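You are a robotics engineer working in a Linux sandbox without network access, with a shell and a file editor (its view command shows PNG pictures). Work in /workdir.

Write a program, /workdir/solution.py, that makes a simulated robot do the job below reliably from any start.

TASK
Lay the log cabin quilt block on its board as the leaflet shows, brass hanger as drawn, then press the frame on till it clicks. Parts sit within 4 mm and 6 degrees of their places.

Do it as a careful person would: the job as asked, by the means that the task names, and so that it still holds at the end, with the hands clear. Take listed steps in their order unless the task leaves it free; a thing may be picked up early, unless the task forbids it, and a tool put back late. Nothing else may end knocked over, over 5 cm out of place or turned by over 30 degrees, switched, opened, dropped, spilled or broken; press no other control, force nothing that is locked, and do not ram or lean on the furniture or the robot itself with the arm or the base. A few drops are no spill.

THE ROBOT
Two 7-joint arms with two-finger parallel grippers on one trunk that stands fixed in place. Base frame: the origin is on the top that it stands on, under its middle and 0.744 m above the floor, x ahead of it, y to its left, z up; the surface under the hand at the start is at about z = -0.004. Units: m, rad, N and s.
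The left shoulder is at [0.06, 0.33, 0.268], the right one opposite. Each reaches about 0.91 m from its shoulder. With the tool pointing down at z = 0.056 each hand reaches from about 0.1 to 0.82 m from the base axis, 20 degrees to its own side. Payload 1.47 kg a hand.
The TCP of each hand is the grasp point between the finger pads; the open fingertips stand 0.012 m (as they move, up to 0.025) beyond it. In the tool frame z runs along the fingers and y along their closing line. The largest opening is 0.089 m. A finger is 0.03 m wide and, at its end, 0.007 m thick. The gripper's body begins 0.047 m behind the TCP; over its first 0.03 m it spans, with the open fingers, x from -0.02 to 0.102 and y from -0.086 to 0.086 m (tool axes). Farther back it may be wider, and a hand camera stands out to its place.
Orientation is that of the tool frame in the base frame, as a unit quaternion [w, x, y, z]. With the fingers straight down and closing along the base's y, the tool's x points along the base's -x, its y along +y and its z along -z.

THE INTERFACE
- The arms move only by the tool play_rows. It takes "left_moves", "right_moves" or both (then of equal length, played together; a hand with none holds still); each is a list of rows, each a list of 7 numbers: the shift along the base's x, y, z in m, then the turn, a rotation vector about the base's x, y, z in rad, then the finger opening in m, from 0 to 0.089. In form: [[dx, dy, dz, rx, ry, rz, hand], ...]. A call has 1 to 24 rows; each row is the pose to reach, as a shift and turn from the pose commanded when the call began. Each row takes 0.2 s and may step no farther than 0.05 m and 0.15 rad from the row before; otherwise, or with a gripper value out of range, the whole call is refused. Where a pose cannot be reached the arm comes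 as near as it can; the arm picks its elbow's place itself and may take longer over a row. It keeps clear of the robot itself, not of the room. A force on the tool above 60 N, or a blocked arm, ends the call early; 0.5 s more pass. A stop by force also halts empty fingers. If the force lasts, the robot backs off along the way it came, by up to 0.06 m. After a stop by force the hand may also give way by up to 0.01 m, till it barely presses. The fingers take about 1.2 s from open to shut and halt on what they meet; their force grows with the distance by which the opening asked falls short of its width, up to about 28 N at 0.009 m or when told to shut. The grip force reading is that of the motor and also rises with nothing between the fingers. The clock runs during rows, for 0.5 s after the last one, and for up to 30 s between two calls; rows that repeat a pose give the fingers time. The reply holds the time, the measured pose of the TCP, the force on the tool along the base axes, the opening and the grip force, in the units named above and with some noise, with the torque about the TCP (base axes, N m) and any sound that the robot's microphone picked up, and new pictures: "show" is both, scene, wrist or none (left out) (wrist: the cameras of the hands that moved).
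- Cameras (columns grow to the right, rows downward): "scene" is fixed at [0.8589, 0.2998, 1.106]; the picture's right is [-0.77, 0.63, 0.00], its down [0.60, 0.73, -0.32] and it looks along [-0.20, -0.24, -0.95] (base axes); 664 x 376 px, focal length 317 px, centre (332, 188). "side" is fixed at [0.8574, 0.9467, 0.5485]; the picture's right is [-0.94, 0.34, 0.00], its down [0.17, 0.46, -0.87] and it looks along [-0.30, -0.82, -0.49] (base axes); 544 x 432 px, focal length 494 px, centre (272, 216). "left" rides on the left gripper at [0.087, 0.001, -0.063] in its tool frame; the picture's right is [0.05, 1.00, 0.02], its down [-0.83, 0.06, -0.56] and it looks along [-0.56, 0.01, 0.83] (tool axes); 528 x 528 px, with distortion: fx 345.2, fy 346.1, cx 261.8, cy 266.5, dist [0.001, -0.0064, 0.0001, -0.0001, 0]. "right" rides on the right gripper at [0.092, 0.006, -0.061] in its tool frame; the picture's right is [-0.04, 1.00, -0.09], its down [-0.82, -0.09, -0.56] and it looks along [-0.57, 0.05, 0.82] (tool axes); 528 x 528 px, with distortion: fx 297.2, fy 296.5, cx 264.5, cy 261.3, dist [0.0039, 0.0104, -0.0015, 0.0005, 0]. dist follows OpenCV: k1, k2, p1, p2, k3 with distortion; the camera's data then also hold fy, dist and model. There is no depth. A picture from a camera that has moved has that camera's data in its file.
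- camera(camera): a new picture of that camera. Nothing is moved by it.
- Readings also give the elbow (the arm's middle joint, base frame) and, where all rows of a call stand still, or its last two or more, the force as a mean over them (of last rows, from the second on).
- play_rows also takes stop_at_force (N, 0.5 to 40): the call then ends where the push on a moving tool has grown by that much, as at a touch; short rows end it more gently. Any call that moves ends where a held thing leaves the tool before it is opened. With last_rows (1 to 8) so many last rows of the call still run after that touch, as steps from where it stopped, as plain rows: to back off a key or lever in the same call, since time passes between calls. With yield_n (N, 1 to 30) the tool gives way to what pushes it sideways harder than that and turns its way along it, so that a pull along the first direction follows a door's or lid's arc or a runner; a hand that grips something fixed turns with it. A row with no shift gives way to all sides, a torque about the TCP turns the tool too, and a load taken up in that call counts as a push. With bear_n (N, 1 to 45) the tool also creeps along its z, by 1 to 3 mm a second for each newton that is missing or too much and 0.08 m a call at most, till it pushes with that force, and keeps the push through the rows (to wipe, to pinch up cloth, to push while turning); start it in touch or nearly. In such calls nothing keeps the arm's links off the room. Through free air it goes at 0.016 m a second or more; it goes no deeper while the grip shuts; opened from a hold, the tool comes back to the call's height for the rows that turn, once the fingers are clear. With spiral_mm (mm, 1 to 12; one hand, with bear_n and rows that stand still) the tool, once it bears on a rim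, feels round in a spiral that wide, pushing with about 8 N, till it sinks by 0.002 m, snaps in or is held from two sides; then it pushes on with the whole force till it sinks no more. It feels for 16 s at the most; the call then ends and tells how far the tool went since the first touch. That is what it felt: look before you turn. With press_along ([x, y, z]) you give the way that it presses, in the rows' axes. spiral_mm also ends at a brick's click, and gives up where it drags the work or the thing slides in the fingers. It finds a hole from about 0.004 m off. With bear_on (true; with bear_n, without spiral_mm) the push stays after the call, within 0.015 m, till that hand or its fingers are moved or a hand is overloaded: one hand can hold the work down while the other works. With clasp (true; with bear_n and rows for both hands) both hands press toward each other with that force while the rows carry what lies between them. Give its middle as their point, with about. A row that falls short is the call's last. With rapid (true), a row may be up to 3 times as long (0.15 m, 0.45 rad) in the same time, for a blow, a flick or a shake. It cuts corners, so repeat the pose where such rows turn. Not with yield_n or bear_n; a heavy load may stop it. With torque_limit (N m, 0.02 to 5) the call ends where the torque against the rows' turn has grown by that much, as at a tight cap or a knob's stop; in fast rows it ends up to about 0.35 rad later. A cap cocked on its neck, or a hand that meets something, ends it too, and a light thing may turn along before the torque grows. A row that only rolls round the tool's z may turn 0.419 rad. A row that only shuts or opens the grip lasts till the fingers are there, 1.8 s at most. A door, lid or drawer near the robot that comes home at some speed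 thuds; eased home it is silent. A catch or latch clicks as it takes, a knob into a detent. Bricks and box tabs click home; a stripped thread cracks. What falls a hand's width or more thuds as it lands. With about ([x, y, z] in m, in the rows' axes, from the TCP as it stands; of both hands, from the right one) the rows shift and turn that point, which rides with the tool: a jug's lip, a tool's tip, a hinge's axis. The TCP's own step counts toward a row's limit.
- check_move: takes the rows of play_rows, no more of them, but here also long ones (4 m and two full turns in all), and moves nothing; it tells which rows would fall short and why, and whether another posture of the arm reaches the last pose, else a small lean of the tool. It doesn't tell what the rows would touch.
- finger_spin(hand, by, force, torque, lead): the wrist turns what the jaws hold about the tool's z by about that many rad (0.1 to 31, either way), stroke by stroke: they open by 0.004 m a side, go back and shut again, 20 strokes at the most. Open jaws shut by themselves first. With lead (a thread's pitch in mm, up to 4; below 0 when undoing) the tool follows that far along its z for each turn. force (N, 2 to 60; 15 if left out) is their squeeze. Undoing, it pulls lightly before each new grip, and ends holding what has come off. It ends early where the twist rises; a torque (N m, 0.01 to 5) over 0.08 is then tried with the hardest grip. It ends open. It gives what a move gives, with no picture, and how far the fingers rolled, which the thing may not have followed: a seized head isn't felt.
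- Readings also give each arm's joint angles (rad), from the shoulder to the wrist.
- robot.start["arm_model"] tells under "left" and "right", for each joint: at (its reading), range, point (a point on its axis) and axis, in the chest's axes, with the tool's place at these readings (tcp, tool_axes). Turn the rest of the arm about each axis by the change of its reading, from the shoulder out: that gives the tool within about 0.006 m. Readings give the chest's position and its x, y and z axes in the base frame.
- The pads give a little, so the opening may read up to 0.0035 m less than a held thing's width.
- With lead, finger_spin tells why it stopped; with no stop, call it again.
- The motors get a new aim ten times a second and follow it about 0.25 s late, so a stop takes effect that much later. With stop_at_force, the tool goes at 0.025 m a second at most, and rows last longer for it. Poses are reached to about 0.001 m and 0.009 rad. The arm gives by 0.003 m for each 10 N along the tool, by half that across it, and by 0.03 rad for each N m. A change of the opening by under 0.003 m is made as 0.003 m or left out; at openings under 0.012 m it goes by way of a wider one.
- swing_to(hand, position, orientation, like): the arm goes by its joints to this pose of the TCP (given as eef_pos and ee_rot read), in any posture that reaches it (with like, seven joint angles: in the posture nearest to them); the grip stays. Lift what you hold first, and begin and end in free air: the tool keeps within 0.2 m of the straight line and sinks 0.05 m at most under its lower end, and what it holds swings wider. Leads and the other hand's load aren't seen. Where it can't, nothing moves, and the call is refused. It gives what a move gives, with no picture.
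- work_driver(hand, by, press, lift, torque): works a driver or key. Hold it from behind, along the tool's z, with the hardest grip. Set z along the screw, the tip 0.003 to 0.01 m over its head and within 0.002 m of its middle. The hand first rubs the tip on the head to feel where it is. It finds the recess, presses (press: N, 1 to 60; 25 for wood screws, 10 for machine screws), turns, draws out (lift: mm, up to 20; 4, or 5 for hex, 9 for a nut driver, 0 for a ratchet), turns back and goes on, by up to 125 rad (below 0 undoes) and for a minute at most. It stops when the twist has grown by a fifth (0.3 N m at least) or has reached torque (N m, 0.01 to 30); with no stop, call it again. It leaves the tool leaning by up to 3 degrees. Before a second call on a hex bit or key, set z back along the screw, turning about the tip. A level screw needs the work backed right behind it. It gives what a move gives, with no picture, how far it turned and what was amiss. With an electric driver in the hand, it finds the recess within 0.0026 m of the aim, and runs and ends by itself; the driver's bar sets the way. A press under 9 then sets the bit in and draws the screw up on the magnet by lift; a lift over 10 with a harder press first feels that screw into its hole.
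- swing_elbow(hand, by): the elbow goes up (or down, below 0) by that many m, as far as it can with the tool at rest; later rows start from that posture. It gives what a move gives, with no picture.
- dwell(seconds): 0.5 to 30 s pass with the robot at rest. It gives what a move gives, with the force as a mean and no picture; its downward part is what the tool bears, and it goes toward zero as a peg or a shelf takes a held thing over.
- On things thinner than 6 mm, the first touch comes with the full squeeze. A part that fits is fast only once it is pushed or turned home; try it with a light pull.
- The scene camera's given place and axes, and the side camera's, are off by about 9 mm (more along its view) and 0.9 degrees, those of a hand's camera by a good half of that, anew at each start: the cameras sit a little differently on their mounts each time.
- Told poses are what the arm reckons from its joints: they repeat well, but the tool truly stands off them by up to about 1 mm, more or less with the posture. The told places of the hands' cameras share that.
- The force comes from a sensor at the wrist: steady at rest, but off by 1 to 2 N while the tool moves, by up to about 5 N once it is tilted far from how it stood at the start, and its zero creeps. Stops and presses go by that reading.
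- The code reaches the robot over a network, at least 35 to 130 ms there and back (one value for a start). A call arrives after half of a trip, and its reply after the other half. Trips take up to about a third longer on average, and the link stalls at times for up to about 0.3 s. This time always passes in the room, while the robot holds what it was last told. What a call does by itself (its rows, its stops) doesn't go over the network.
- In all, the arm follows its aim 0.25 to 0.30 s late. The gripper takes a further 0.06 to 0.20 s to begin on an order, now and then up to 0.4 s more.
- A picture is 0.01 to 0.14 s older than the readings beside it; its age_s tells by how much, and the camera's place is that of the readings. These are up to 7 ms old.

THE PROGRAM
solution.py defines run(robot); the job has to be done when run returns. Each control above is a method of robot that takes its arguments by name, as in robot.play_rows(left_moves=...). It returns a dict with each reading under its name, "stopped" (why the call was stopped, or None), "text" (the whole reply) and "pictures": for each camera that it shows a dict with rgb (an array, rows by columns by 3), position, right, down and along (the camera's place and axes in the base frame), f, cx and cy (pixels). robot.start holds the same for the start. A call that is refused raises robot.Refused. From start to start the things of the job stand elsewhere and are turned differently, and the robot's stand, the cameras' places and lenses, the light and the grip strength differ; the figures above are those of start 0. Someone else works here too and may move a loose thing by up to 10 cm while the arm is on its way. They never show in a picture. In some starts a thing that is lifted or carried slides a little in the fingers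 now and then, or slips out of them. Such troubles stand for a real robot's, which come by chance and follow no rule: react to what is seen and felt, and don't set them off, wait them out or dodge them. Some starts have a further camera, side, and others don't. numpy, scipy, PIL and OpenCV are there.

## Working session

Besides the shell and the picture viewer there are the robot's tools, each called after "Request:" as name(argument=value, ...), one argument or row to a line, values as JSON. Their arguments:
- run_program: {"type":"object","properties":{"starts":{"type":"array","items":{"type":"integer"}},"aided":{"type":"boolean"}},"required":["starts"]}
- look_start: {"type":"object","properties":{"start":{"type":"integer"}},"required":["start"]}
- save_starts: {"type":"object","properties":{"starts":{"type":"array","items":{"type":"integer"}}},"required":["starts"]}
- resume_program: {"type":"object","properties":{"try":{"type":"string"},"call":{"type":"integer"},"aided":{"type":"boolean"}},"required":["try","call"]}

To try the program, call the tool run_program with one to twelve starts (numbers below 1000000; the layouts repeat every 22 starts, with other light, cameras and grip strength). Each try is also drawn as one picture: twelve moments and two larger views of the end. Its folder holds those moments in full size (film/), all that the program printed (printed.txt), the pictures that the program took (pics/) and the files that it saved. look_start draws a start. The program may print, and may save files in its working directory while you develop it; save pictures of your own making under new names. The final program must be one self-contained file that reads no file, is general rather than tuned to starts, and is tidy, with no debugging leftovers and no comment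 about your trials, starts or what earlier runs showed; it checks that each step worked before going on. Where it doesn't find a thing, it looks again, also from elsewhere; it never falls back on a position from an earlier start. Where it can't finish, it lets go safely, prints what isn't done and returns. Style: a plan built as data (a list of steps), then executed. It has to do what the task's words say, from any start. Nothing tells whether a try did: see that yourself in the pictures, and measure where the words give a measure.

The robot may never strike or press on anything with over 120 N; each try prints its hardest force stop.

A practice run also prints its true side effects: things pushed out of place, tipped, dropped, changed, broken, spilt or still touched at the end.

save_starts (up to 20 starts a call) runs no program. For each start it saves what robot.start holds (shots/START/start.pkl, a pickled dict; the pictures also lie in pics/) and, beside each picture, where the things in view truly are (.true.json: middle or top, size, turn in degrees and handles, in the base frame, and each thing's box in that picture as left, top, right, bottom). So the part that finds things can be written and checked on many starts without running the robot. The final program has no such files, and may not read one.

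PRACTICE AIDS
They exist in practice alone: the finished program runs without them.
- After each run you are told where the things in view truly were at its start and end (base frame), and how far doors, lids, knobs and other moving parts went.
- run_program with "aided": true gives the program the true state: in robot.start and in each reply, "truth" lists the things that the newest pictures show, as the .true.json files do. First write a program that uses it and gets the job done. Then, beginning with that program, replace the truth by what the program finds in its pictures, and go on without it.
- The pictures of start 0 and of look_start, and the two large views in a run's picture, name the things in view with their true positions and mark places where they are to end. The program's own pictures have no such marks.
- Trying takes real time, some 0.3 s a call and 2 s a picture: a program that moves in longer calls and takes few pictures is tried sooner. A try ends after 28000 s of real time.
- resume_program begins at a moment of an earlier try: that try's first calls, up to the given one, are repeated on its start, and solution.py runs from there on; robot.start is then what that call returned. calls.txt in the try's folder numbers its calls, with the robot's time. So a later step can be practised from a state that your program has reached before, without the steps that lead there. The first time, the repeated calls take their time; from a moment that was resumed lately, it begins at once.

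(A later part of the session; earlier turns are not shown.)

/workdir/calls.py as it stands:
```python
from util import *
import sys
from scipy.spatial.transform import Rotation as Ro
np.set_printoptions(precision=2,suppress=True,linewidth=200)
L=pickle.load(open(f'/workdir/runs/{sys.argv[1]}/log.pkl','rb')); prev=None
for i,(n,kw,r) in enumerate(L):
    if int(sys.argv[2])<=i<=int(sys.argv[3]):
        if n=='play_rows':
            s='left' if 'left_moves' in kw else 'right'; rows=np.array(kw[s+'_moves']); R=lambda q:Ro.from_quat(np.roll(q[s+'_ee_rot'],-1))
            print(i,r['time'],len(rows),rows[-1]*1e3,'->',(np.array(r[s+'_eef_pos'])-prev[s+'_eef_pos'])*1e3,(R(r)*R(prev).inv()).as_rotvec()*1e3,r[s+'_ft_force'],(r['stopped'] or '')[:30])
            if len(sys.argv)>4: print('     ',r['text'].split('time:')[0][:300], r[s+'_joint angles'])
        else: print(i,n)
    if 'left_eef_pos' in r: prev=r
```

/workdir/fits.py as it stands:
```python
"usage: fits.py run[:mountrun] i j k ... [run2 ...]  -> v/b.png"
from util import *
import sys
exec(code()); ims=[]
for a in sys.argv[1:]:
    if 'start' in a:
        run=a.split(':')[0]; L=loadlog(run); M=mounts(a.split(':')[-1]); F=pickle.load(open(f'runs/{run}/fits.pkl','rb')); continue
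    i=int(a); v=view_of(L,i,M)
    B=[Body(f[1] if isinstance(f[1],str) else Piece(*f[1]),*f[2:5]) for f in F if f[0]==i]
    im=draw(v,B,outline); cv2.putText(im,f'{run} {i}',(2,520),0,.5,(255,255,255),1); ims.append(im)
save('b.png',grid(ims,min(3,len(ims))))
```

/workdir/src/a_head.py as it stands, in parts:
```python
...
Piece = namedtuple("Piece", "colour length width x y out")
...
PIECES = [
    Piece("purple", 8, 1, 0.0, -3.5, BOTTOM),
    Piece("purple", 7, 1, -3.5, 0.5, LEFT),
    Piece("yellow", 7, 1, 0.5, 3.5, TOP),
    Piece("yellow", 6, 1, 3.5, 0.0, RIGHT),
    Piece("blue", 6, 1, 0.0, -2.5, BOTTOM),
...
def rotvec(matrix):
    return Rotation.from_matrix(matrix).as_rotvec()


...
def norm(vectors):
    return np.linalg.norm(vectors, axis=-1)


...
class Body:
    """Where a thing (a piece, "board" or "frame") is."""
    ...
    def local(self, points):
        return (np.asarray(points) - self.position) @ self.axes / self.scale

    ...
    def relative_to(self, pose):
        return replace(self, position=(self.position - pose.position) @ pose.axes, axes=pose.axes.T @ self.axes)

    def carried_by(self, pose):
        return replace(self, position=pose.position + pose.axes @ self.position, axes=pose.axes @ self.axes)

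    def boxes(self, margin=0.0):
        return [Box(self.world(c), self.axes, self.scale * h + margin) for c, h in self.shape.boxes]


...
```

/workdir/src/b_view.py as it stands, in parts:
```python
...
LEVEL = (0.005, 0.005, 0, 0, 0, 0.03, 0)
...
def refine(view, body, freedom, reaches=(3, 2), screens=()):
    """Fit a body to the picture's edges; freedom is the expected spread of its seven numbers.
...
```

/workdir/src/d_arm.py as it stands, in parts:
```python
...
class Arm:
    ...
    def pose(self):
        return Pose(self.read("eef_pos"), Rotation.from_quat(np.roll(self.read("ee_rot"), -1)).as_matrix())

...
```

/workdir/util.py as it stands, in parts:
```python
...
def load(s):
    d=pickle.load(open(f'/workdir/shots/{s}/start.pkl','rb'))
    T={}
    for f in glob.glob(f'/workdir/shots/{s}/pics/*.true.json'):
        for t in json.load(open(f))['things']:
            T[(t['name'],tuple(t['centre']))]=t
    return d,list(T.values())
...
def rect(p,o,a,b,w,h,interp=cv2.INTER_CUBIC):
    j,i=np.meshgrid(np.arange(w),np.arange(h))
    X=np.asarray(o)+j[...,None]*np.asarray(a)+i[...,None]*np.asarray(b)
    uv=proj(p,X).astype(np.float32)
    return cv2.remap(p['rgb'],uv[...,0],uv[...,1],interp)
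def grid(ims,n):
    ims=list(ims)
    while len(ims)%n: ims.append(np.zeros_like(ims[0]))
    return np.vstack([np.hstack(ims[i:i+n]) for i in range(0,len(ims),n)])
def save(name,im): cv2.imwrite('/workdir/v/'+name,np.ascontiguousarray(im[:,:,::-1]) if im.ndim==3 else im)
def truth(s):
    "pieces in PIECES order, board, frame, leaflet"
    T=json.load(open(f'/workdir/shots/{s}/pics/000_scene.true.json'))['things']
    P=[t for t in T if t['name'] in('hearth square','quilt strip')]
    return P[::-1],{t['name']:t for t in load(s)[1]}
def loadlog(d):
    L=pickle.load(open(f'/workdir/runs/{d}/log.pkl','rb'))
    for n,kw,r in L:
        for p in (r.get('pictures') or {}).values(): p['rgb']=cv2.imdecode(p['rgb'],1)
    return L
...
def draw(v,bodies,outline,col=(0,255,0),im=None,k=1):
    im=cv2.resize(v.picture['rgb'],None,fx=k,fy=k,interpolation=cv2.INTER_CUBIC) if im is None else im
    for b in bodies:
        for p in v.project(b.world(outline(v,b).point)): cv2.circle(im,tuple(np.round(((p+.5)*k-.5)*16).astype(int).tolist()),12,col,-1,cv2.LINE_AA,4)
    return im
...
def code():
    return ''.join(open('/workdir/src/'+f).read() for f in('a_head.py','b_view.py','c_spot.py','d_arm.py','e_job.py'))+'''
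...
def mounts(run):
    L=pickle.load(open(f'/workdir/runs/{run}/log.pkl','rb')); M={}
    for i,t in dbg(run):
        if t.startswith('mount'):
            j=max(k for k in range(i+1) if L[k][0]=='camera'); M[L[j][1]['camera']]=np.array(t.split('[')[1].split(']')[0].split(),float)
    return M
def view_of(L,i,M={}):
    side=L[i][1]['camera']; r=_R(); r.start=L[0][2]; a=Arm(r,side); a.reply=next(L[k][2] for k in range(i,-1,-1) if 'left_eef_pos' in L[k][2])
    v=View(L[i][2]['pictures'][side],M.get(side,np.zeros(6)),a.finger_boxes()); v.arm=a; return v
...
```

View /workdir/start0/pics/000_scene.png

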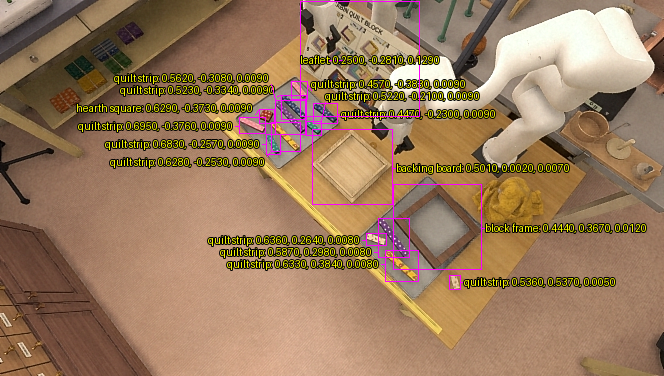

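```bash
cd /workdir && sed -n 90,400p runs/010_start4/dbg.txt | grep -E "LAY|RETRY|down|laid|slid|TROUBLE" | cut -c1-110; grep -E "RETRY|TROUBLE" runs/010_start0/dbg.txt runs/010_start7/dbg.txt; cat runs/014_start4/dbg.txt | cut -c1-300
```

```text
[163 273s]    down 1.21 [-0.3  0.1  0.5] [ 0.01 -0.01  0.01]
[164 274s]    slid [ 1.3199 -0.5656  2.1749] [-0.6 -1.1  0.1]
[169 279s]    laid 0.67 [0.8457 0.0159 0.    ] -0.0015 True
[169 279s] LAY blue 6 x 1 piece
[206 343s] RETRY the blue 6 x 1 piece wasn't found
[206 343s] LAY blue 6 x 1 piece
[256 422s]    down 8.89 [0.4 0.3 0.5] [-0.01  0.1   0.  ]
[257 424s]    slid [ 1.167   0.1791 10.0789] [-0.4  0.8 -0.3]
[261 427s]    laid 0.33 [-0.2529 -0.2264  0.    ] 0.0006 True
[261 427s] LAY blue 5 x 1 piece
[283 458s]    down 9.11 [1.2 0.4 0.3] [-0.03  0.13  0.  ]
[284 460s]    slid [ 0.031  -1.2013 10.4123] [0.7 1.2 0.1]
[288 464s]    laid 0.28 [-0.9321  0.5096  0.    ] -0.0007 True
[288 464s] LAY pink 5 x 1 piece
[310 495s]    down 8.2 [ 1.2  0.4 -0.4] [-0.05  0.16  0.  ]
[311 497s]    slid [-0.7543 -0.135   9.788 ] [ 1.7 -0.4 -0.1]
[315 500s]    laid 0.92 [ 0.8902 -1.157   0.    ] 0.0071 True
[315 500s] LAY pink 4 x 1 piece
[337 530s]    down 7.47 [ 0.5 -0.1 -0.7] [0.01 0.11 0.  ]
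[338 532s]    slid [ 0.7766 -0.9812  9.1368] [ 0.1  0.4 -0.5]
[342 535s]    laid 0.85 [-0.6224  0.1738  0.    ] -0.0012 True
[342 535s] LAY teal 4 x 1 piece
[364 568s]    down 8.5 [0.9 1.1 0.3] [-0.01  0.1   0.  ]
[365 570s]    slid [ 0.1264 -0.4794  9.4765] [-0.4  0.3  0.2]
[369 574s]    laid 0.5 [-0.4125  0.9068  0.    ] -0.0104 True
[369 574s] LAY teal 3 x 1 piece
[382 596s] RETRY the fingers met something beside it
[382 596s] LAY teal 3 x 1 piece
[393 609s] RETRY the fingers met something beside it
[393 609s] LAY teal 3 x 1 piece
[414 635s]    down 7.42 [-0.1 -0.1  0.3] [ 0.   -0.04  0.  ]
[415 637s]    slid [ 0.6927 -0.5862  9.0819] [0.5 1.1 0. ]
[419 641s]    laid 0.5 [1.4957 0.7867 0.    ] 0.0186 True
[419 641s] LAY cream 3 x 1 piece
[442 677s]    down 8.14 [ 0.8 -0.5 -0.3] [0.04 0.15 0.  ]
[443 678s]    slid [-1.239   0.6914  9.6192] [ 2.  -0.5 -0.7]
[447 682s]    laid 0.59 [ 1.568  -0.7891  0.    ] 0.0289 True
[447 682s] LAY cream 2 x 1 piece
[470 719s]    down 8.0 [ 0.3 -0.1  0.6] [0.01 0.03 0.  ]
[471 720s]    slid [ 1.1662 -0.6748  8.8622] [-0.7 -1.4 -0.1]
[475 725s]    laid 0.9 [-0.5988  0.3653  0.    ] -0.0044 True
[475 725s] LAY red 2 x 2 piece
[498 762s]    down 9.36 [ 0.9 -0.1 -0.5] [0.02 0.14 0.  ]
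[499 763s]    slid [-0.6399 -0.2943 10.4573] [ 0.3 -0.2 -0.6]
[503 767s]    laid 0.5 [-0.3156 -0.0577  0.    ] -0.0177 True
runs/010_start0/dbg.txt:[219 352s] RETRY its first end didn't go in
runs/010_start0/dbg.txt:[219 352s] TROUBLE its first end didn't go in
runs/010_start7/dbg.txt:[65 127s] RETRY the fingers met something beside it
runs/010_start7/dbg.txt:[74 138s] RETRY it isn't under the fingers
runs/010_start7/dbg.txt:[85 152s] RETRY the fingers met something beside it
runs/010_start7/dbg.txt:[85 152s] TROUBLE the fingers met something beside it
[8 873s] side 1.050705501991135
[11 876s] side 1.3792758460875882
[12 879s]    4 [-0.1 -0.3 -0.9] [-2.3  1.   4.6] [ 0.4 -0.1 -1.1] [-0.3 -0.4  3.6] ['heard: snap']
[13 880s] []
[16 884s] side 0.23979231995155392
[19 887s] side 0.2792758460875844
[20 890s]    8 [ 1.2 -0.3 -0.2] [-2.8  1.4  8.4] [0.5 0.5 0.1] [-1.3 -2.1  8.4] []
[21 890s] []
[24 894s] side 0.25070550199113306
[27 898s] side 0.2792758460875844
[28 900s]    12 [ 1.9 -0.5 -0.2] [-2.4  2.6 11.2] [ 1.2  0.5 -0.3] [-1.8 -3.  10.3] []
[29 901s] []
[32 905s] side 0.3397923199515568
[35 909s] side 0.2792758460875844
[36 911s]    16 [ 2.6 -0.5 -0.3] [-4.6  3.7 16.2] [ 1.6  0.7 -0.3] [-3.4 -3.4 16.1] []
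[37 912s] []
[40 916s] side 0.139792319951558
[43 919s] side 0.2792758460875844
[44 922s]    22 [ 3.9 -0.3 -0.1] [-5.9  4.5 22.2] [ 2.4  1.1 -0.3] [-5.6 -5.7 23.7] []
[45 923s] []
[48 926s] side 0.25070550199113306
[51 930s] side 0.2817853752709216
[52 932s]    30 [ 5.9 -0.2 -0.2] [-6.7  5.8 30.5] [ 3.8  1.7 -0.3] [-6.7 -6.7 29.9] []
[53 934s] []
[56 937s] side 0.23979231995155392
[59 941s] side 0.16770521675537817
[60 943s]    44 [ 9.  -0.1 -0.1] [-10.8  10.   44.4] [ 6.5  2.2 -0.1] [ -9.1 -10.4  43.8] []
[61 944s] []
[64 948s] side 0.3397923199515568
[67 952s] side 0.2817853752709216
[68 953s] []
```

```bash
cd /workdir && cat > t_map.py <<'E'
from util import *
import sys
exec(code())
ims=[]
for s in map(int,sys.argv[1:]):
    d,T=load(s); P,N=truth(s); p=d['pictures']['scene']; k=400
    im=rect(p,[0.9,0.75,0.005],[0,-1/k,0],[-1/k,0,0],int(1.5*k),int(1.0*k)).copy()
    px=lambda q:(int((0.75-q[1])*k),int((0.9-q[0])*k))
    for y in(.33,-.33):
        for r in(.2,.70): cv2.circle(im,px((.06,y)),int(r*k),(255,0,0) if y>0 else (0,0,255),1)
    cv2.putText(im,str(s),(5,20),0,.7,(255,255,255),2); ims.append(im)
save('a.png',grid(ims,3))
E
python t_map.py 2 3 8 9 11 12 16 18 19 21 5 20
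```

```text
(no output)
```

View /workdir/v/a.png

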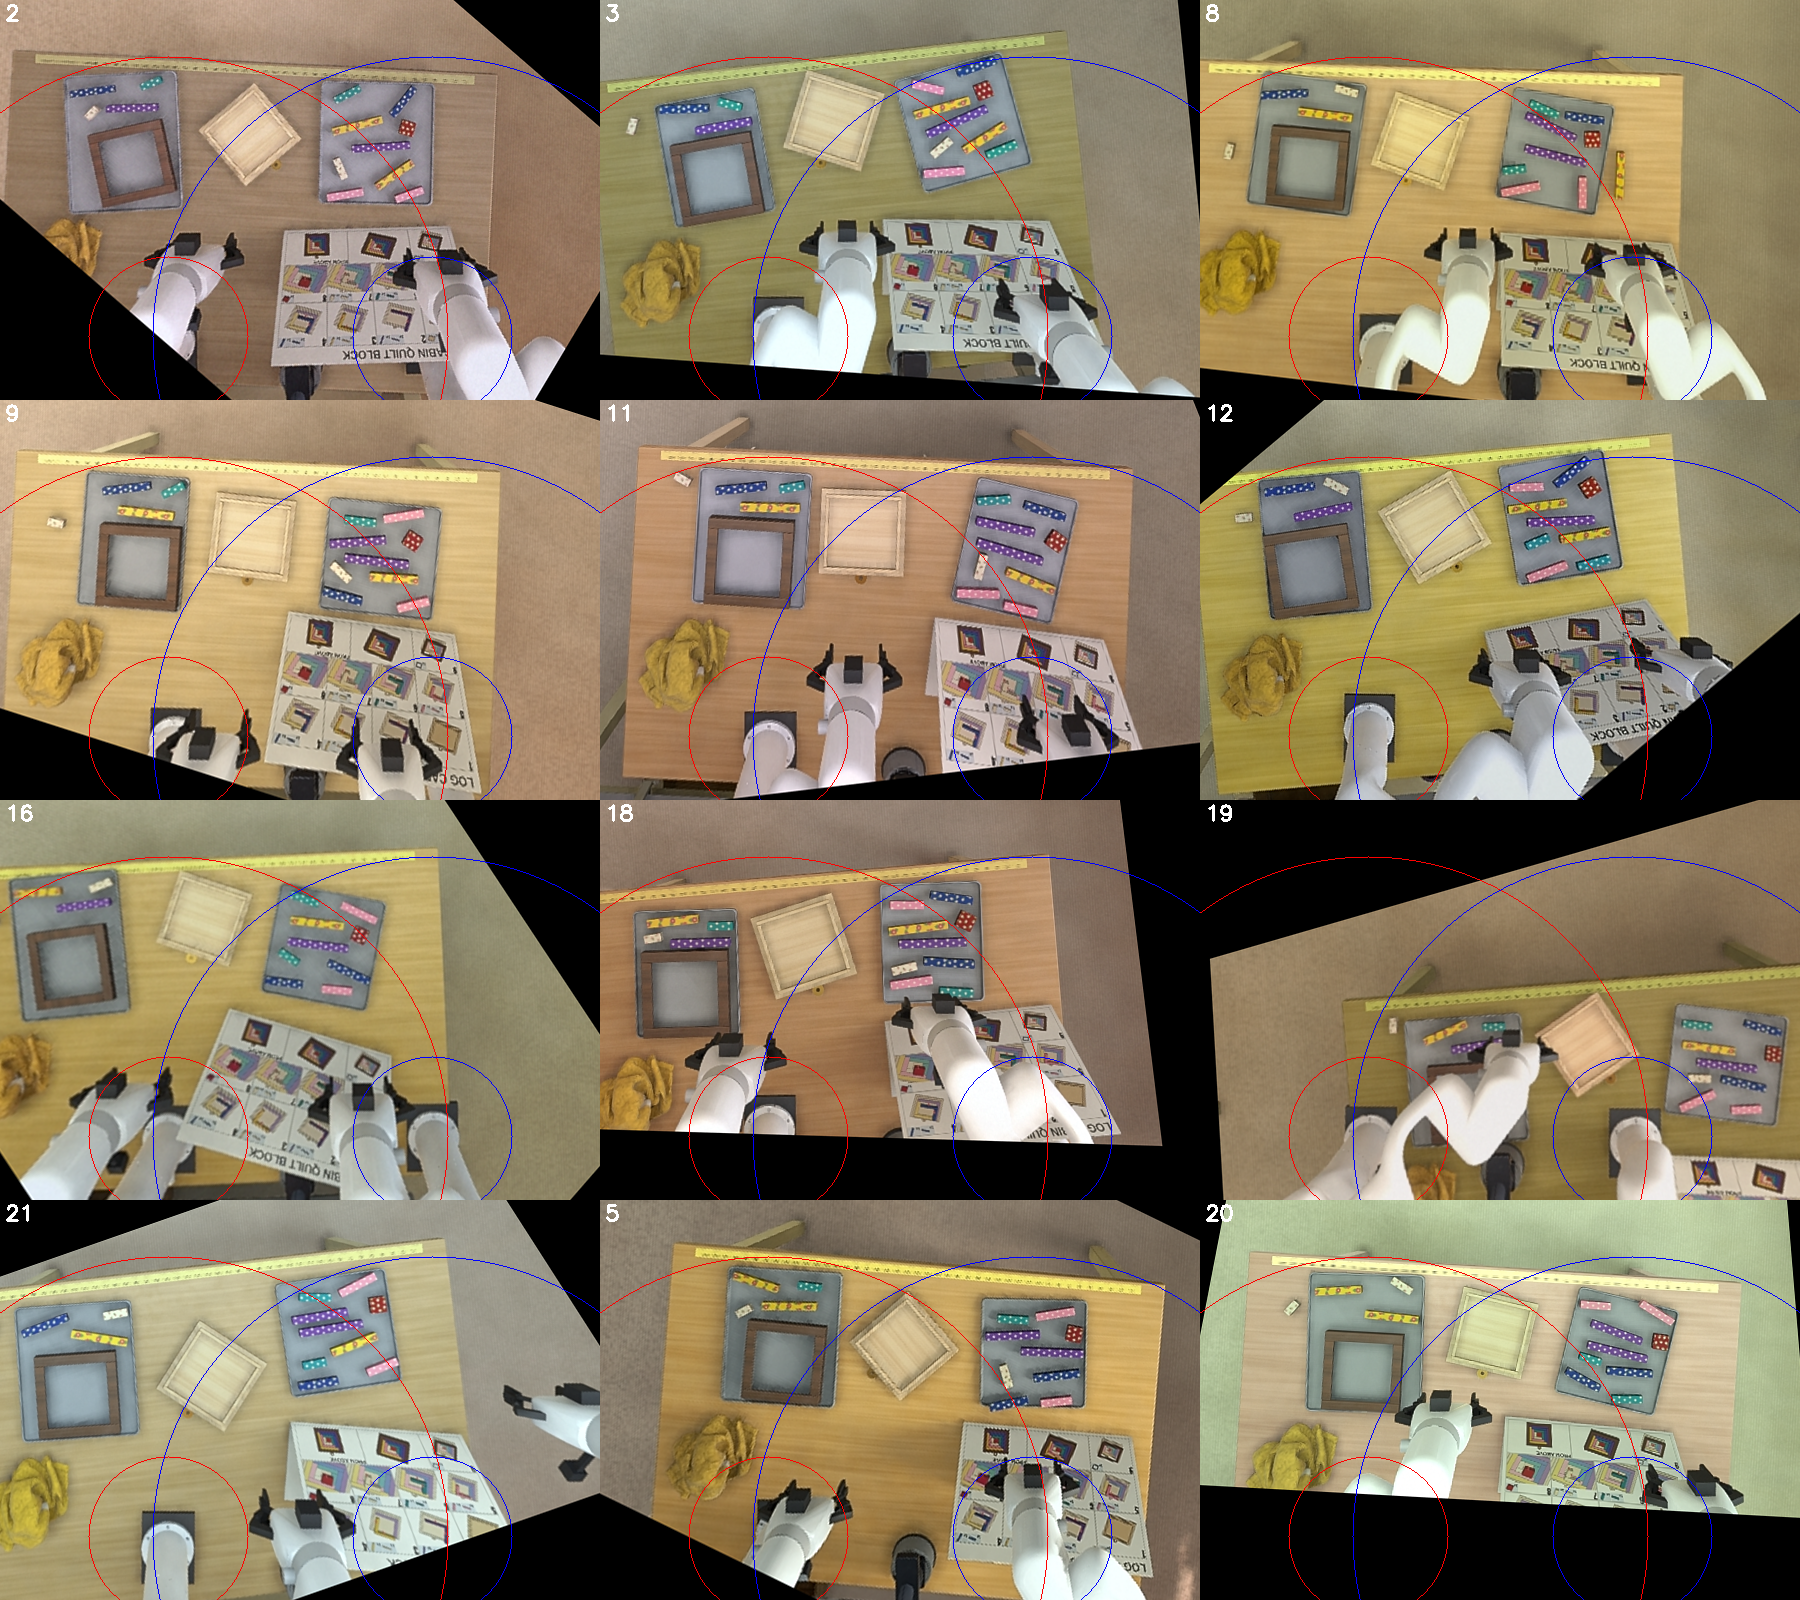

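```bash
cd /workdir && grep -A22 "LAY teal 3" runs/010_start4/dbg.txt | head -32 | cut -c1-120; python calls.py 010_start4 380 382; echo; tail -32 runs/010_start0/dbg.txt | cut -c1-120; python calls.py 010_start0 216 219; echo; tail -22 runs/010_start7/dbg.txt | cut -c1-120;  python calls.py 010_start7 63 65; python calls.py 010_start7 84 85
```

```text
[369 574s] LAY teal 3 x 1 piece
[374 585s]    close left 1.0 [0.6506 0.2567 0.0074] [-0.0007  0.001   0.0046]
[377 590s]    top 0.38 3.85
[380 593s]    hover 0.83 [ 0.0839 -0.0194  0.    ] -0.0009
[380 593s]    fabric 2.4 2.1
[382 596s] RETRY the fingers met something beside it
[382 596s] LAY teal 3 x 1 piece
[385 598s]    close left 1.0 [0.6505 0.2566 0.007 ] [-0.0001 -0.0001 -0.0004]
[388 604s]    top 0.95 4.04
[391 606s]    hover 0.72 [ 0.3194 -0.2987  0.    ] -0.0031
[391 606s]    fabric 2.6 2.1
[393 609s] RETRY the fingers met something beside it
[393 609s] LAY teal 3 x 1 piece
[396 611s]    close left 1.0 [0.6505 0.2566 0.0073] [ 0.     -0.      0.0003]
[399 617s]    top 0.45 3.84
[402 619s]    hover 0.78 [0.15   0.0318 0.    ] -0.0022
[402 619s]    fabric 2.1 2.1
[405 624s]    gap 0.0192 0.019035412374663524 [-0.7036 -0.5939 26.0158]
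[408 628s]    held 0.61 [ 0.906  -0.055  -0.1376] [ 0.     -0.0062  0.0016]
[408 628s]    board 0.59 [-0.1412  0.0877] 0.0038
[410 630s]    held 0.67 [-1.2394 -0.004   0.702 ] [-0.      0.0093 -0.0003]
[410 630s]    board 1.0 [-0.0166 -0.2086] -0.0
[413 633s]    pushed [-1.5  1.6  3.4]
[414 635s]    down 7.42 [-0.1 -0.1  0.3] [ 0.   -0.04  0.  ]
[415 637s]    slid [ 0.6927 -0.5862  9.0819] [0.5 1.1 0. ]
[419 641s]    board 0.8 [ 0.6752 -3.1091] 0.0065
[419 641s]    fabric 0.9 1.9
[419 641s]    laid 0.5 [1.4957 0.7867 0.    ] 0.0186 True
[419 641s] LAY cream 3 x 1 piece
[424 652s]    close right 1.0 [ 0.52   -0.213   0.0054] [-0.0006  0.0023  0.0026]
[427 658s]    top 2.32 3.74
[430 661s]    hover 0.72 [ 0.542  -0.1647  0.    ] 0.0081
380 camera
381 594.1 2 [-0.51 -0.01 -0.66  0.    0.   -0.92 25.04] -> [ 0.  -0.3 -1.3] [0. 0. 0.] [-0.3, 0.0, -0.3] 
382 595.7 3 [  0.     0.   -11.5    0.     0.     0.    25.04] -> [ -0.2   0.4 -10.2] [ 1.57  1.24 -0.  ] [-0.3, 0.1, 0.5] stopped in row 3 (left hand): 

[140 231s]    fabric 1.8 1.3
[140 231s]    laid 0.78 [ 0.2993 -1.5336  0.    ] 0.0052 True
[140 231s] LAY yellow 6 x 1 piece
[145 241s]    close left 0.97 [0.633  0.3838 0.007 ] [-0.0027  0.0012  0.0013]
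[148 247s]    top 1.2 3.93
[151 249s]    hover 0.5 [-0.0928 -0.0769  0.    ] 0.0022
[151 249s]    fabric 2.7 3.3
[154 253s]    gap 0.0208 0.020679582531655947 [-0.0524 -0.4343 25.0641]
[157 258s]    held 0.95 [ 0.872  -0.7033 -0.4516] [-0.     -0.004   0.0015]
[157 258s]    board 0.98 [-0.6186 -0.4463] 0.0042
[159 260s]    held 0.89 [-0.3281  0.5041 -0.4812] [ 0.      0.0013 -0.0009]
[159 260s]    board 0.73 [-0.3238 -0.0204] -0.0029
[162 263s]    pushed [ 1.4 -0.4  1. ]
[163 266s]    down -0.62 [-0.5  0.4  1.2] [-0.01  0.06  0.  ]
[164 268s]    slid [ 0.6333 -0.5908  0.1725] [-0.4 -0.6 -0.2]
[169 273s]    board 0.99 [-0.5799  0.7872] 0.0051
[169 273s]    fabric 1.9 2.5
[169 273s]    laid 0.74 [-0.0091  0.2719  0.    ] 0.0014 True
[169 273s] LAY blue 6 x 1 piece
[174 284s]    close right 0.46 [ 0.5229 -0.3306  0.0095] [-0.0004  0.0029  0.0036]
[178 292s]    close right 0.42 [ 0.5231 -0.3306  0.0101] [0.0008 0.0029 0.0045]
[202 329s]    close right 0.88 [ 0.5231 -0.3301  0.0043] [0.0001 0.0022 0.    ]
[205 335s]    top 4.43 4.4
[208 337s]    hover 0.78 [-0.0336 -0.5278  0.    ] -0.0019
[208 337s]    fabric 2.0 0.8
[211 341s]    gap 0.0208 0.020679582531655947 [ 0.2343  0.0536 25.3904]
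[215 349s]    held 0.67 [-0.1634  0.1274  0.4785] [-0.      0.0213  0.0055]
[215 349s]    board 1.0 [ 0.4605 -0.0176] -0.0039
[217 350s]    held 0.83 [-0.2172  0.1419 -0.8405] [ 0.     -0.0243 -0.002 ]
[217 350s]    board 1.0 [-0.0372  0.1282] 0.0007
[219 352s] RETRY its first end didn't go in
[219 352s] TROUBLE its first end didn't go in
216 349.9 3 [ 52.68 -16.74  -0.49 -34.04  -2.74  -9.45  14.68] -> [ 53.  -16.3  -1.3] [-38.2   -0.13 -11.36] [0.1, 0.0, 0.7] 
217 camera
218 350.9 1 [  0.04   1.08  -7.16 -24.27  -1.7    2.69  14.68] -> [ 0.4  0.1 -6.3] [-23.92  -4.94   7.18] [0.1, -0.2, 0.3] 
219 352.1 2 [ 0.    0.   -7.5   0.   -0.   -0.   14.68] -> [-1.2  0.9 -4.7] [-1.47  1.45  2.78] [0.2, -0.6, 0.1] stopped in row 2 (right hand):

[52 88s] cream 3 x 1 piece 1.0 [ 0.5026 -0.1962  0.0069]
[52 88s] cream 2 x 1 piece 1.0 [0.5862 0.4302 0.0103]
[52 88s] red 2 x 2 piece 1.0 [ 0.6069 -0.3758  0.0117]
[52 88s] frame 0.55 [0.4404 0.3101 0.0073]
[52 88s] LAY purple 8 x 1 piece
[57 116s]    close right 1.0 [ 0.5571 -0.315   0.0123] [-0.0038 -0.0016  0.0068]
[60 122s]    top -0.89 3.14
[63 125s]    hover 0.44 [-0.2557  0.7527  0.    ] -0.0035
[63 125s]    fabric 1.8 1.9
[65 127s] RETRY the fingers met something beside it
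[65 127s] LAY purple 8 x 1 piece
[68 130s]    close right 0.99 [ 0.5563 -0.3149  0.0121] [-0.0008  0.0001 -0.0002]
[71 136s]    top -0.69 3.19
[74 138s]    hover 0.39 [-0.2536  0.2267  0.    ] -0.0133
[74 138s] RETRY it isn't under the fingers
[74 138s] LAY purple 8 x 1 piece
[77 141s]    close right 1.0 [ 0.5557 -0.3146  0.0124] [-0.0006  0.0003  0.0003]
[80 147s]    top -1.01 3.14
[83 149s]    hover 0.44 [-0.3666 -0.3408  0.    ] -0.0036
[83 149s]    fabric 1.9 2.0
[85 152s] RETRY the fingers met something beside it
[85 152s] TROUBLE the fingers met something beside it
63 camera
64 126.2 2 [-0.34 -0.52 -0.75 -0.    0.   -3.46 26.52] -> [-0.4 -0.9 -1.2] [ 0.01  0.01 -8.47] [0.2, 0.1, 0.2] 
65 127.4 3 [  0.     0.   -11.5    0.     0.     0.    26.52] -> [ 0.2 -0.1 -4.7] [-1.51 -1.31 -0.  ] [0.3, 0.3, 0.2] stopped in row 3 (right hand):
84 150.5 2 [ 0.2  -0.45 -0.75  0.    0.   -3.62 26.52] -> [-0.2 -1.  -1. ] [0. 0. 0.] [0.3, 0.4, 0.0] 
85 151.7 3 [  0.     0.   -11.5    0.     0.     0.    26.52] -> [ 0.4 -0.3 -4.3] [-0.    0.   -2.82] [0.5, -0.1, 0.3] stopped in row 3 (right hand):
```

```bash
cd /workdir && python calls.py 010_start4 382 382 v;python calls.py 010_start4 393 393 v; python calls.py 010_start0 219 219 v; python calls.py 010_start7 65 65 v; grep mount runs/010_start*/dbg.txt; python fits.py 2>/dev/null; cat > t_pic.py <<'E'
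from util import *
import sys
ims=[]
for a in sys.argv[1:]:
    if 'start' in a: run=a; L=loadlog(run); continue
    im=list(L[int(a)][2]['pictures'].values())[0]['rgb'].copy(); cv2.putText(im,f'{run} {a}',(2,520),0,.5,(255,255,255),1); ims.append(im)
save('b.png',grid(ims,min(3,len(ims))))
E
python t_pic.py 010_start4 380 010_start0 217 010_start7 63
```

```text
382 595.7 3 [  0.     0.   -11.5    0.     0.     0.    25.04] -> [ -0.2   0.4 -10.2] [ 1.57  1.24 -0.  ] [-0.3, 0.1, 0.5] stopped in row 3 (left hand): 
       [0.131, 0.663, -0.01, 1.689, 0.009, 0.791, 1.459]
393 608.9 3 [ -0.     0.   -11.5   -0.     0.     0.    25.04] -> [  0.2   0.3 -11.3] [0. 0. 0.] [-0.2, -0.1, 1.0] stopped in row 3 (left hand): 
       [0.147, 0.661, -0.026, 1.693, 0.019, 0.787, 1.461]
219 352.1 2 [ 0.    0.   -7.5   0.   -0.   -0.   14.68] -> [-1.2  0.9 -4.7] [-1.47  1.45  2.78] [0.2, -0.6, 0.1] stopped in row 2 (right hand):
       [0.276, 0.714, 0.419, 1.571, -0.396, 0.97, -0.808]
65 127.4 3 [  0.     0.   -11.5    0.     0.     0.    26.52] -> [ 0.2 -0.1 -4.7] [-1.51 -1.31 -0.  ] [0.3, 0.3, 0.2] stopped in row 3 (right hand):
       [0.014, 0.375, 0.016, 2.138, -0.009, 0.627, -1.396]
runs/010_start0/dbg.txt:[39 69s] mount [ 0.0112  0.0029 -0.0036 -0.0018  0.0005  0.0081] [ 0.5138  0.0024 -0.0041] 1.0555082788630523 0.23268631124581893
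runs/010_start0/dbg.txt:[55 94s] mount [ 0.0071  0.0086  0.0095 -0.0007  0.0029 -0.0026] [ 0.5146  0.0023 -0.0041] 1.0550807414110177 0.2023350555532017
runs/010_start4/dbg.txt:[39 71s] mount [-0.0019  0.0063  0.0031  0.0035  0.0012 -0.0023] [ 0.5228  0.0263 -0.0038] 0.9715111647748226 0.2535032834824016
runs/010_start4/dbg.txt:[55 97s] mount [-0.0087 -0.0058 -0.0062  0.0019  0.0039 -0.0041] [ 0.5237  0.0258 -0.0038] 0.9711945089114042 0.20171328507748454
runs/010_start7/dbg.txt:[39 70s] mount [-0.0006  0.0002  0.0087 -0.     -0.004  -0.0045] [ 0.5842 -0.0031 -0.0001] 1.0483438151301796 0.21877262207920975
runs/010_start7/dbg.txt:[52 88s] mount [-0.0034  0.0016  0.0062 -0.0003 -0.005  -0.0042] [ 0.5842 -0.003  -0.0001] 1.0470460149052547 0.19567332690892425
```

View /workdir/v/b.png

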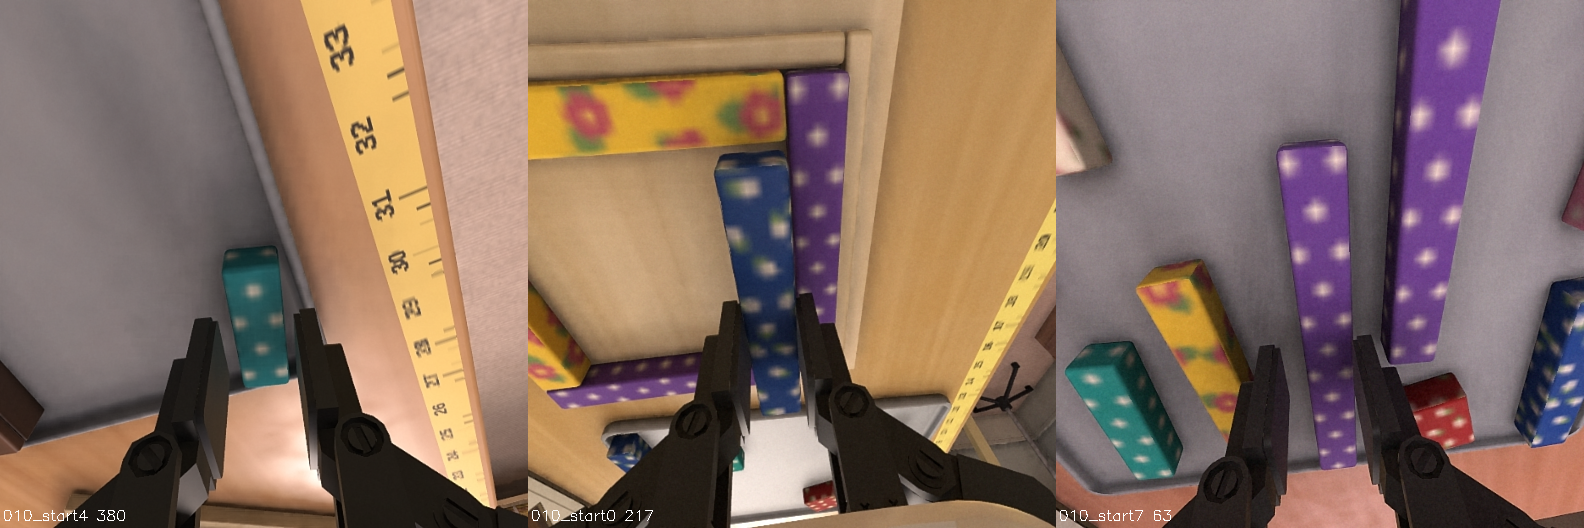

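```bash
cd /workdir && cat > t1.py <<'E'
from util import *
exec(code())
run='010_start0'; L=loadlog(run); M=mounts(run)
d=pickle.load(open(f'runs/{run}/ck169.pkl','rb')); g=lambda t:Body(t[0] if isinstance(t[0],str) else Piece(*t[0]),*t[1:])
B=g(d['board']); laid=[g(t) for t in d['laid']]
ims=[]
for i in (215,217):
    v=view_of(L,i,M); b,q=refine(v,B,LEVEL,(6,3,2),[x for l in laid for x in l.carried_by(B).boxes(.002)])
    print(q,B.local(b.position)*1e3, 'tcp in board',b.local(v.arm.pose.position+v.arm.pose.axes[:,2]*.025)*b.scale*1e3, 'eye',b.local(v.eye)*b.scale*1e3)
    ims.append(draw(v,[b]+[l.carried_by(b) for l in laid],outline,k=2)[:800,200:900])
for l in laid: print(l.thing,l.position*1e3)
print(B.scale)
save('a.png',grid(ims,2))
for i in(217,218,219):
    r=L[i][2]
    if 'right_eef_pos' in r:
        R=Rotation.from_quat(np.roll(r['right_ee_rot'],-1)).as_matrix(); print(i,b.local(np.array(r['right_eef_pos'])+R[:,2]*.025)*b.scale*1e3, b.axes.T@R[:,0], r['stopped'],r['right_torque'])
E
python t1.py
```

```text
1.0 [-0.0469 -0.4135  0.    ] tcp in board [19.75    0.5888 53.9329] eye [110.2277  -2.1251 143.1328]
1.0 [ 0.0749 -0.3891  0.    ] tcp in board [ -1.5379 -51.0123  52.6511] eye [ 92.3718 -55.0264 138.1673]
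Piece(colour='purple', length=8, width=1, x=0.0, y=-3.5, out=(0, -1, 0)) [ -0.1852 -74.4975  21.1016]
Piece(colour='purple', length=7, width=1, x=-3.5, y=0.5, out=(-1, 0, 0)) [-74.0952  10.4828  21.1016]
Piece(colour='yellow', length=7, width=1, x=0.5, y=3.5, out=(0, 1, 0)) [10.6555 73.1872 21.1016]
Piece(colour='yellow', length=6, width=1, x=3.5, y=0.0, out=(1, 0, 0)) [74.5183 -0.0096 21.1016]
1.0550807414110177
218 [ -2.0724 -51.5061  46.3816] [ 0.9981  0.0017 -0.0624] None [0.03, 0.03, -0.01]
219 [ -1.1192 -50.3422  41.6837] [ 0.998   0.0046 -0.0637] stopped in row 2 (right hand): the force on the tool changed by as much as was asked; the commanded pose now lies on the row's line, as far along as the tool got [0.01, 0.01, 0.0]
```

View /workdir/v/a.png

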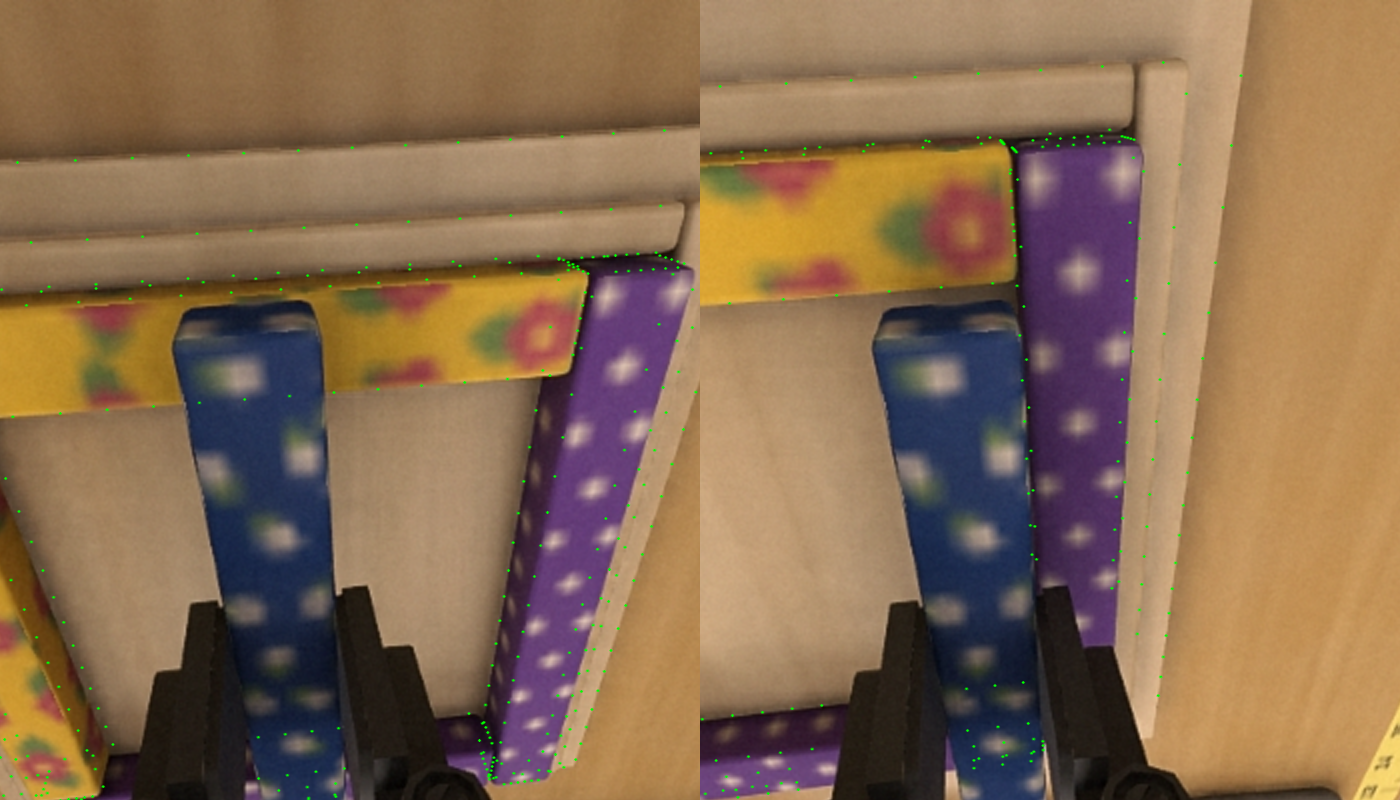

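```bash
cd /workdir && cat > t1.py <<'E'
from util import *
exec(code())
run='010_start0'; L=loadlog(run); M=mounts(run); s=1.055
ims=[]
for i in (208,215,217):
    v=view_of(L,i,M); T=v.arm.pose
    tr=[t for t in L[i][2]['truth'] if t['name']=='quilt strip']
    t=min(tr,key=lambda t:norm(np.array(t['centre'])-T.position)); print('truth in tool',(np.array(t['centre'])-T.position)@T.axes*1e3,{k:t[k] for k in t if k not in('box','name')})
    for dx in(-.003,0,.003):
        b0=Body(PIECES[4],np.array([dx,0,.0254 if i>208 else .0385]),np.diag([1.,-1,-1]),s).carried_by(T)
        b,q=refine(v,b0,(.003,.001,.001,0,.01,.005,0),(5,2)); r=b.relative_to(T); print(i,dx,round(q,2),r.position*1e3,rotvec(b0.axes.T@b.axes))
        if i==217: ims.append(draw(v,[b],outline,k=3)[400:1300,500:900])
save('a.png',grid(ims,3))
E
python t1.py
```

```text
truth in tool [ 4.1874  0.4424 37.4   ] {'centre': [0.523, -0.334, 0.009], 'size': [0.127, 0.021, 0.017], 'yaw': -88.0, 'tilt': 0, 'foot_top_z': [0.0, 0.017]}
208 -0.003 0.67 [-1.7899  0.7186 38.5159] [ 0.     -0.0141 -0.0014]
208 0 0.89 [ 0.0758  0.7486 38.2243] [ 0.     -0.0002 -0.0034]
208 0.003 0.94 [ 3.8255  0.7199 37.123 ] [-0.     0.018  0.001]
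truth in tool [ 4.2376 -0.3327 25.7987] {'centre': [0.512, 0.025, 0.049], 'size': [0.127, 0.021, 0.017], 'yaw': 95.0, 'tilt': 0, 'foot_top_z': [0.041, 0.058]}
215 -0.003 0.5 [-3.8044 -0.1035 25.633 ] [-0.      0.001   0.0017]
215 0 0.78 [ 0.9713 -0.0311 24.3161] [-0.      0.0189  0.0027]
215 0.003 0.94 [ 4.0225 -0.1539 26.0687] [-0.     -0.0004  0.002 ]
truth in tool [ 4.5048 -0.3584 25.3464] {'centre': [0.565, 0.008, 0.048], 'size': [0.127, 0.021, 0.017], 'yaw': 94.0, 'tilt': 2, 'foot_top_z': [0.037, 0.059]}
217 -0.003 0.61 [-3.8226 -0.3133 26.8259] [ 0.     -0.019  -0.0016]
217 0 0.78 [ 0.2283 -0.0302 24.953 ] [ 0.     -0.0144 -0.0038]
217 0.003 0.79 [ 3.9907 -0.086  24.8526] [-0.      0.0172  0.0048]
```

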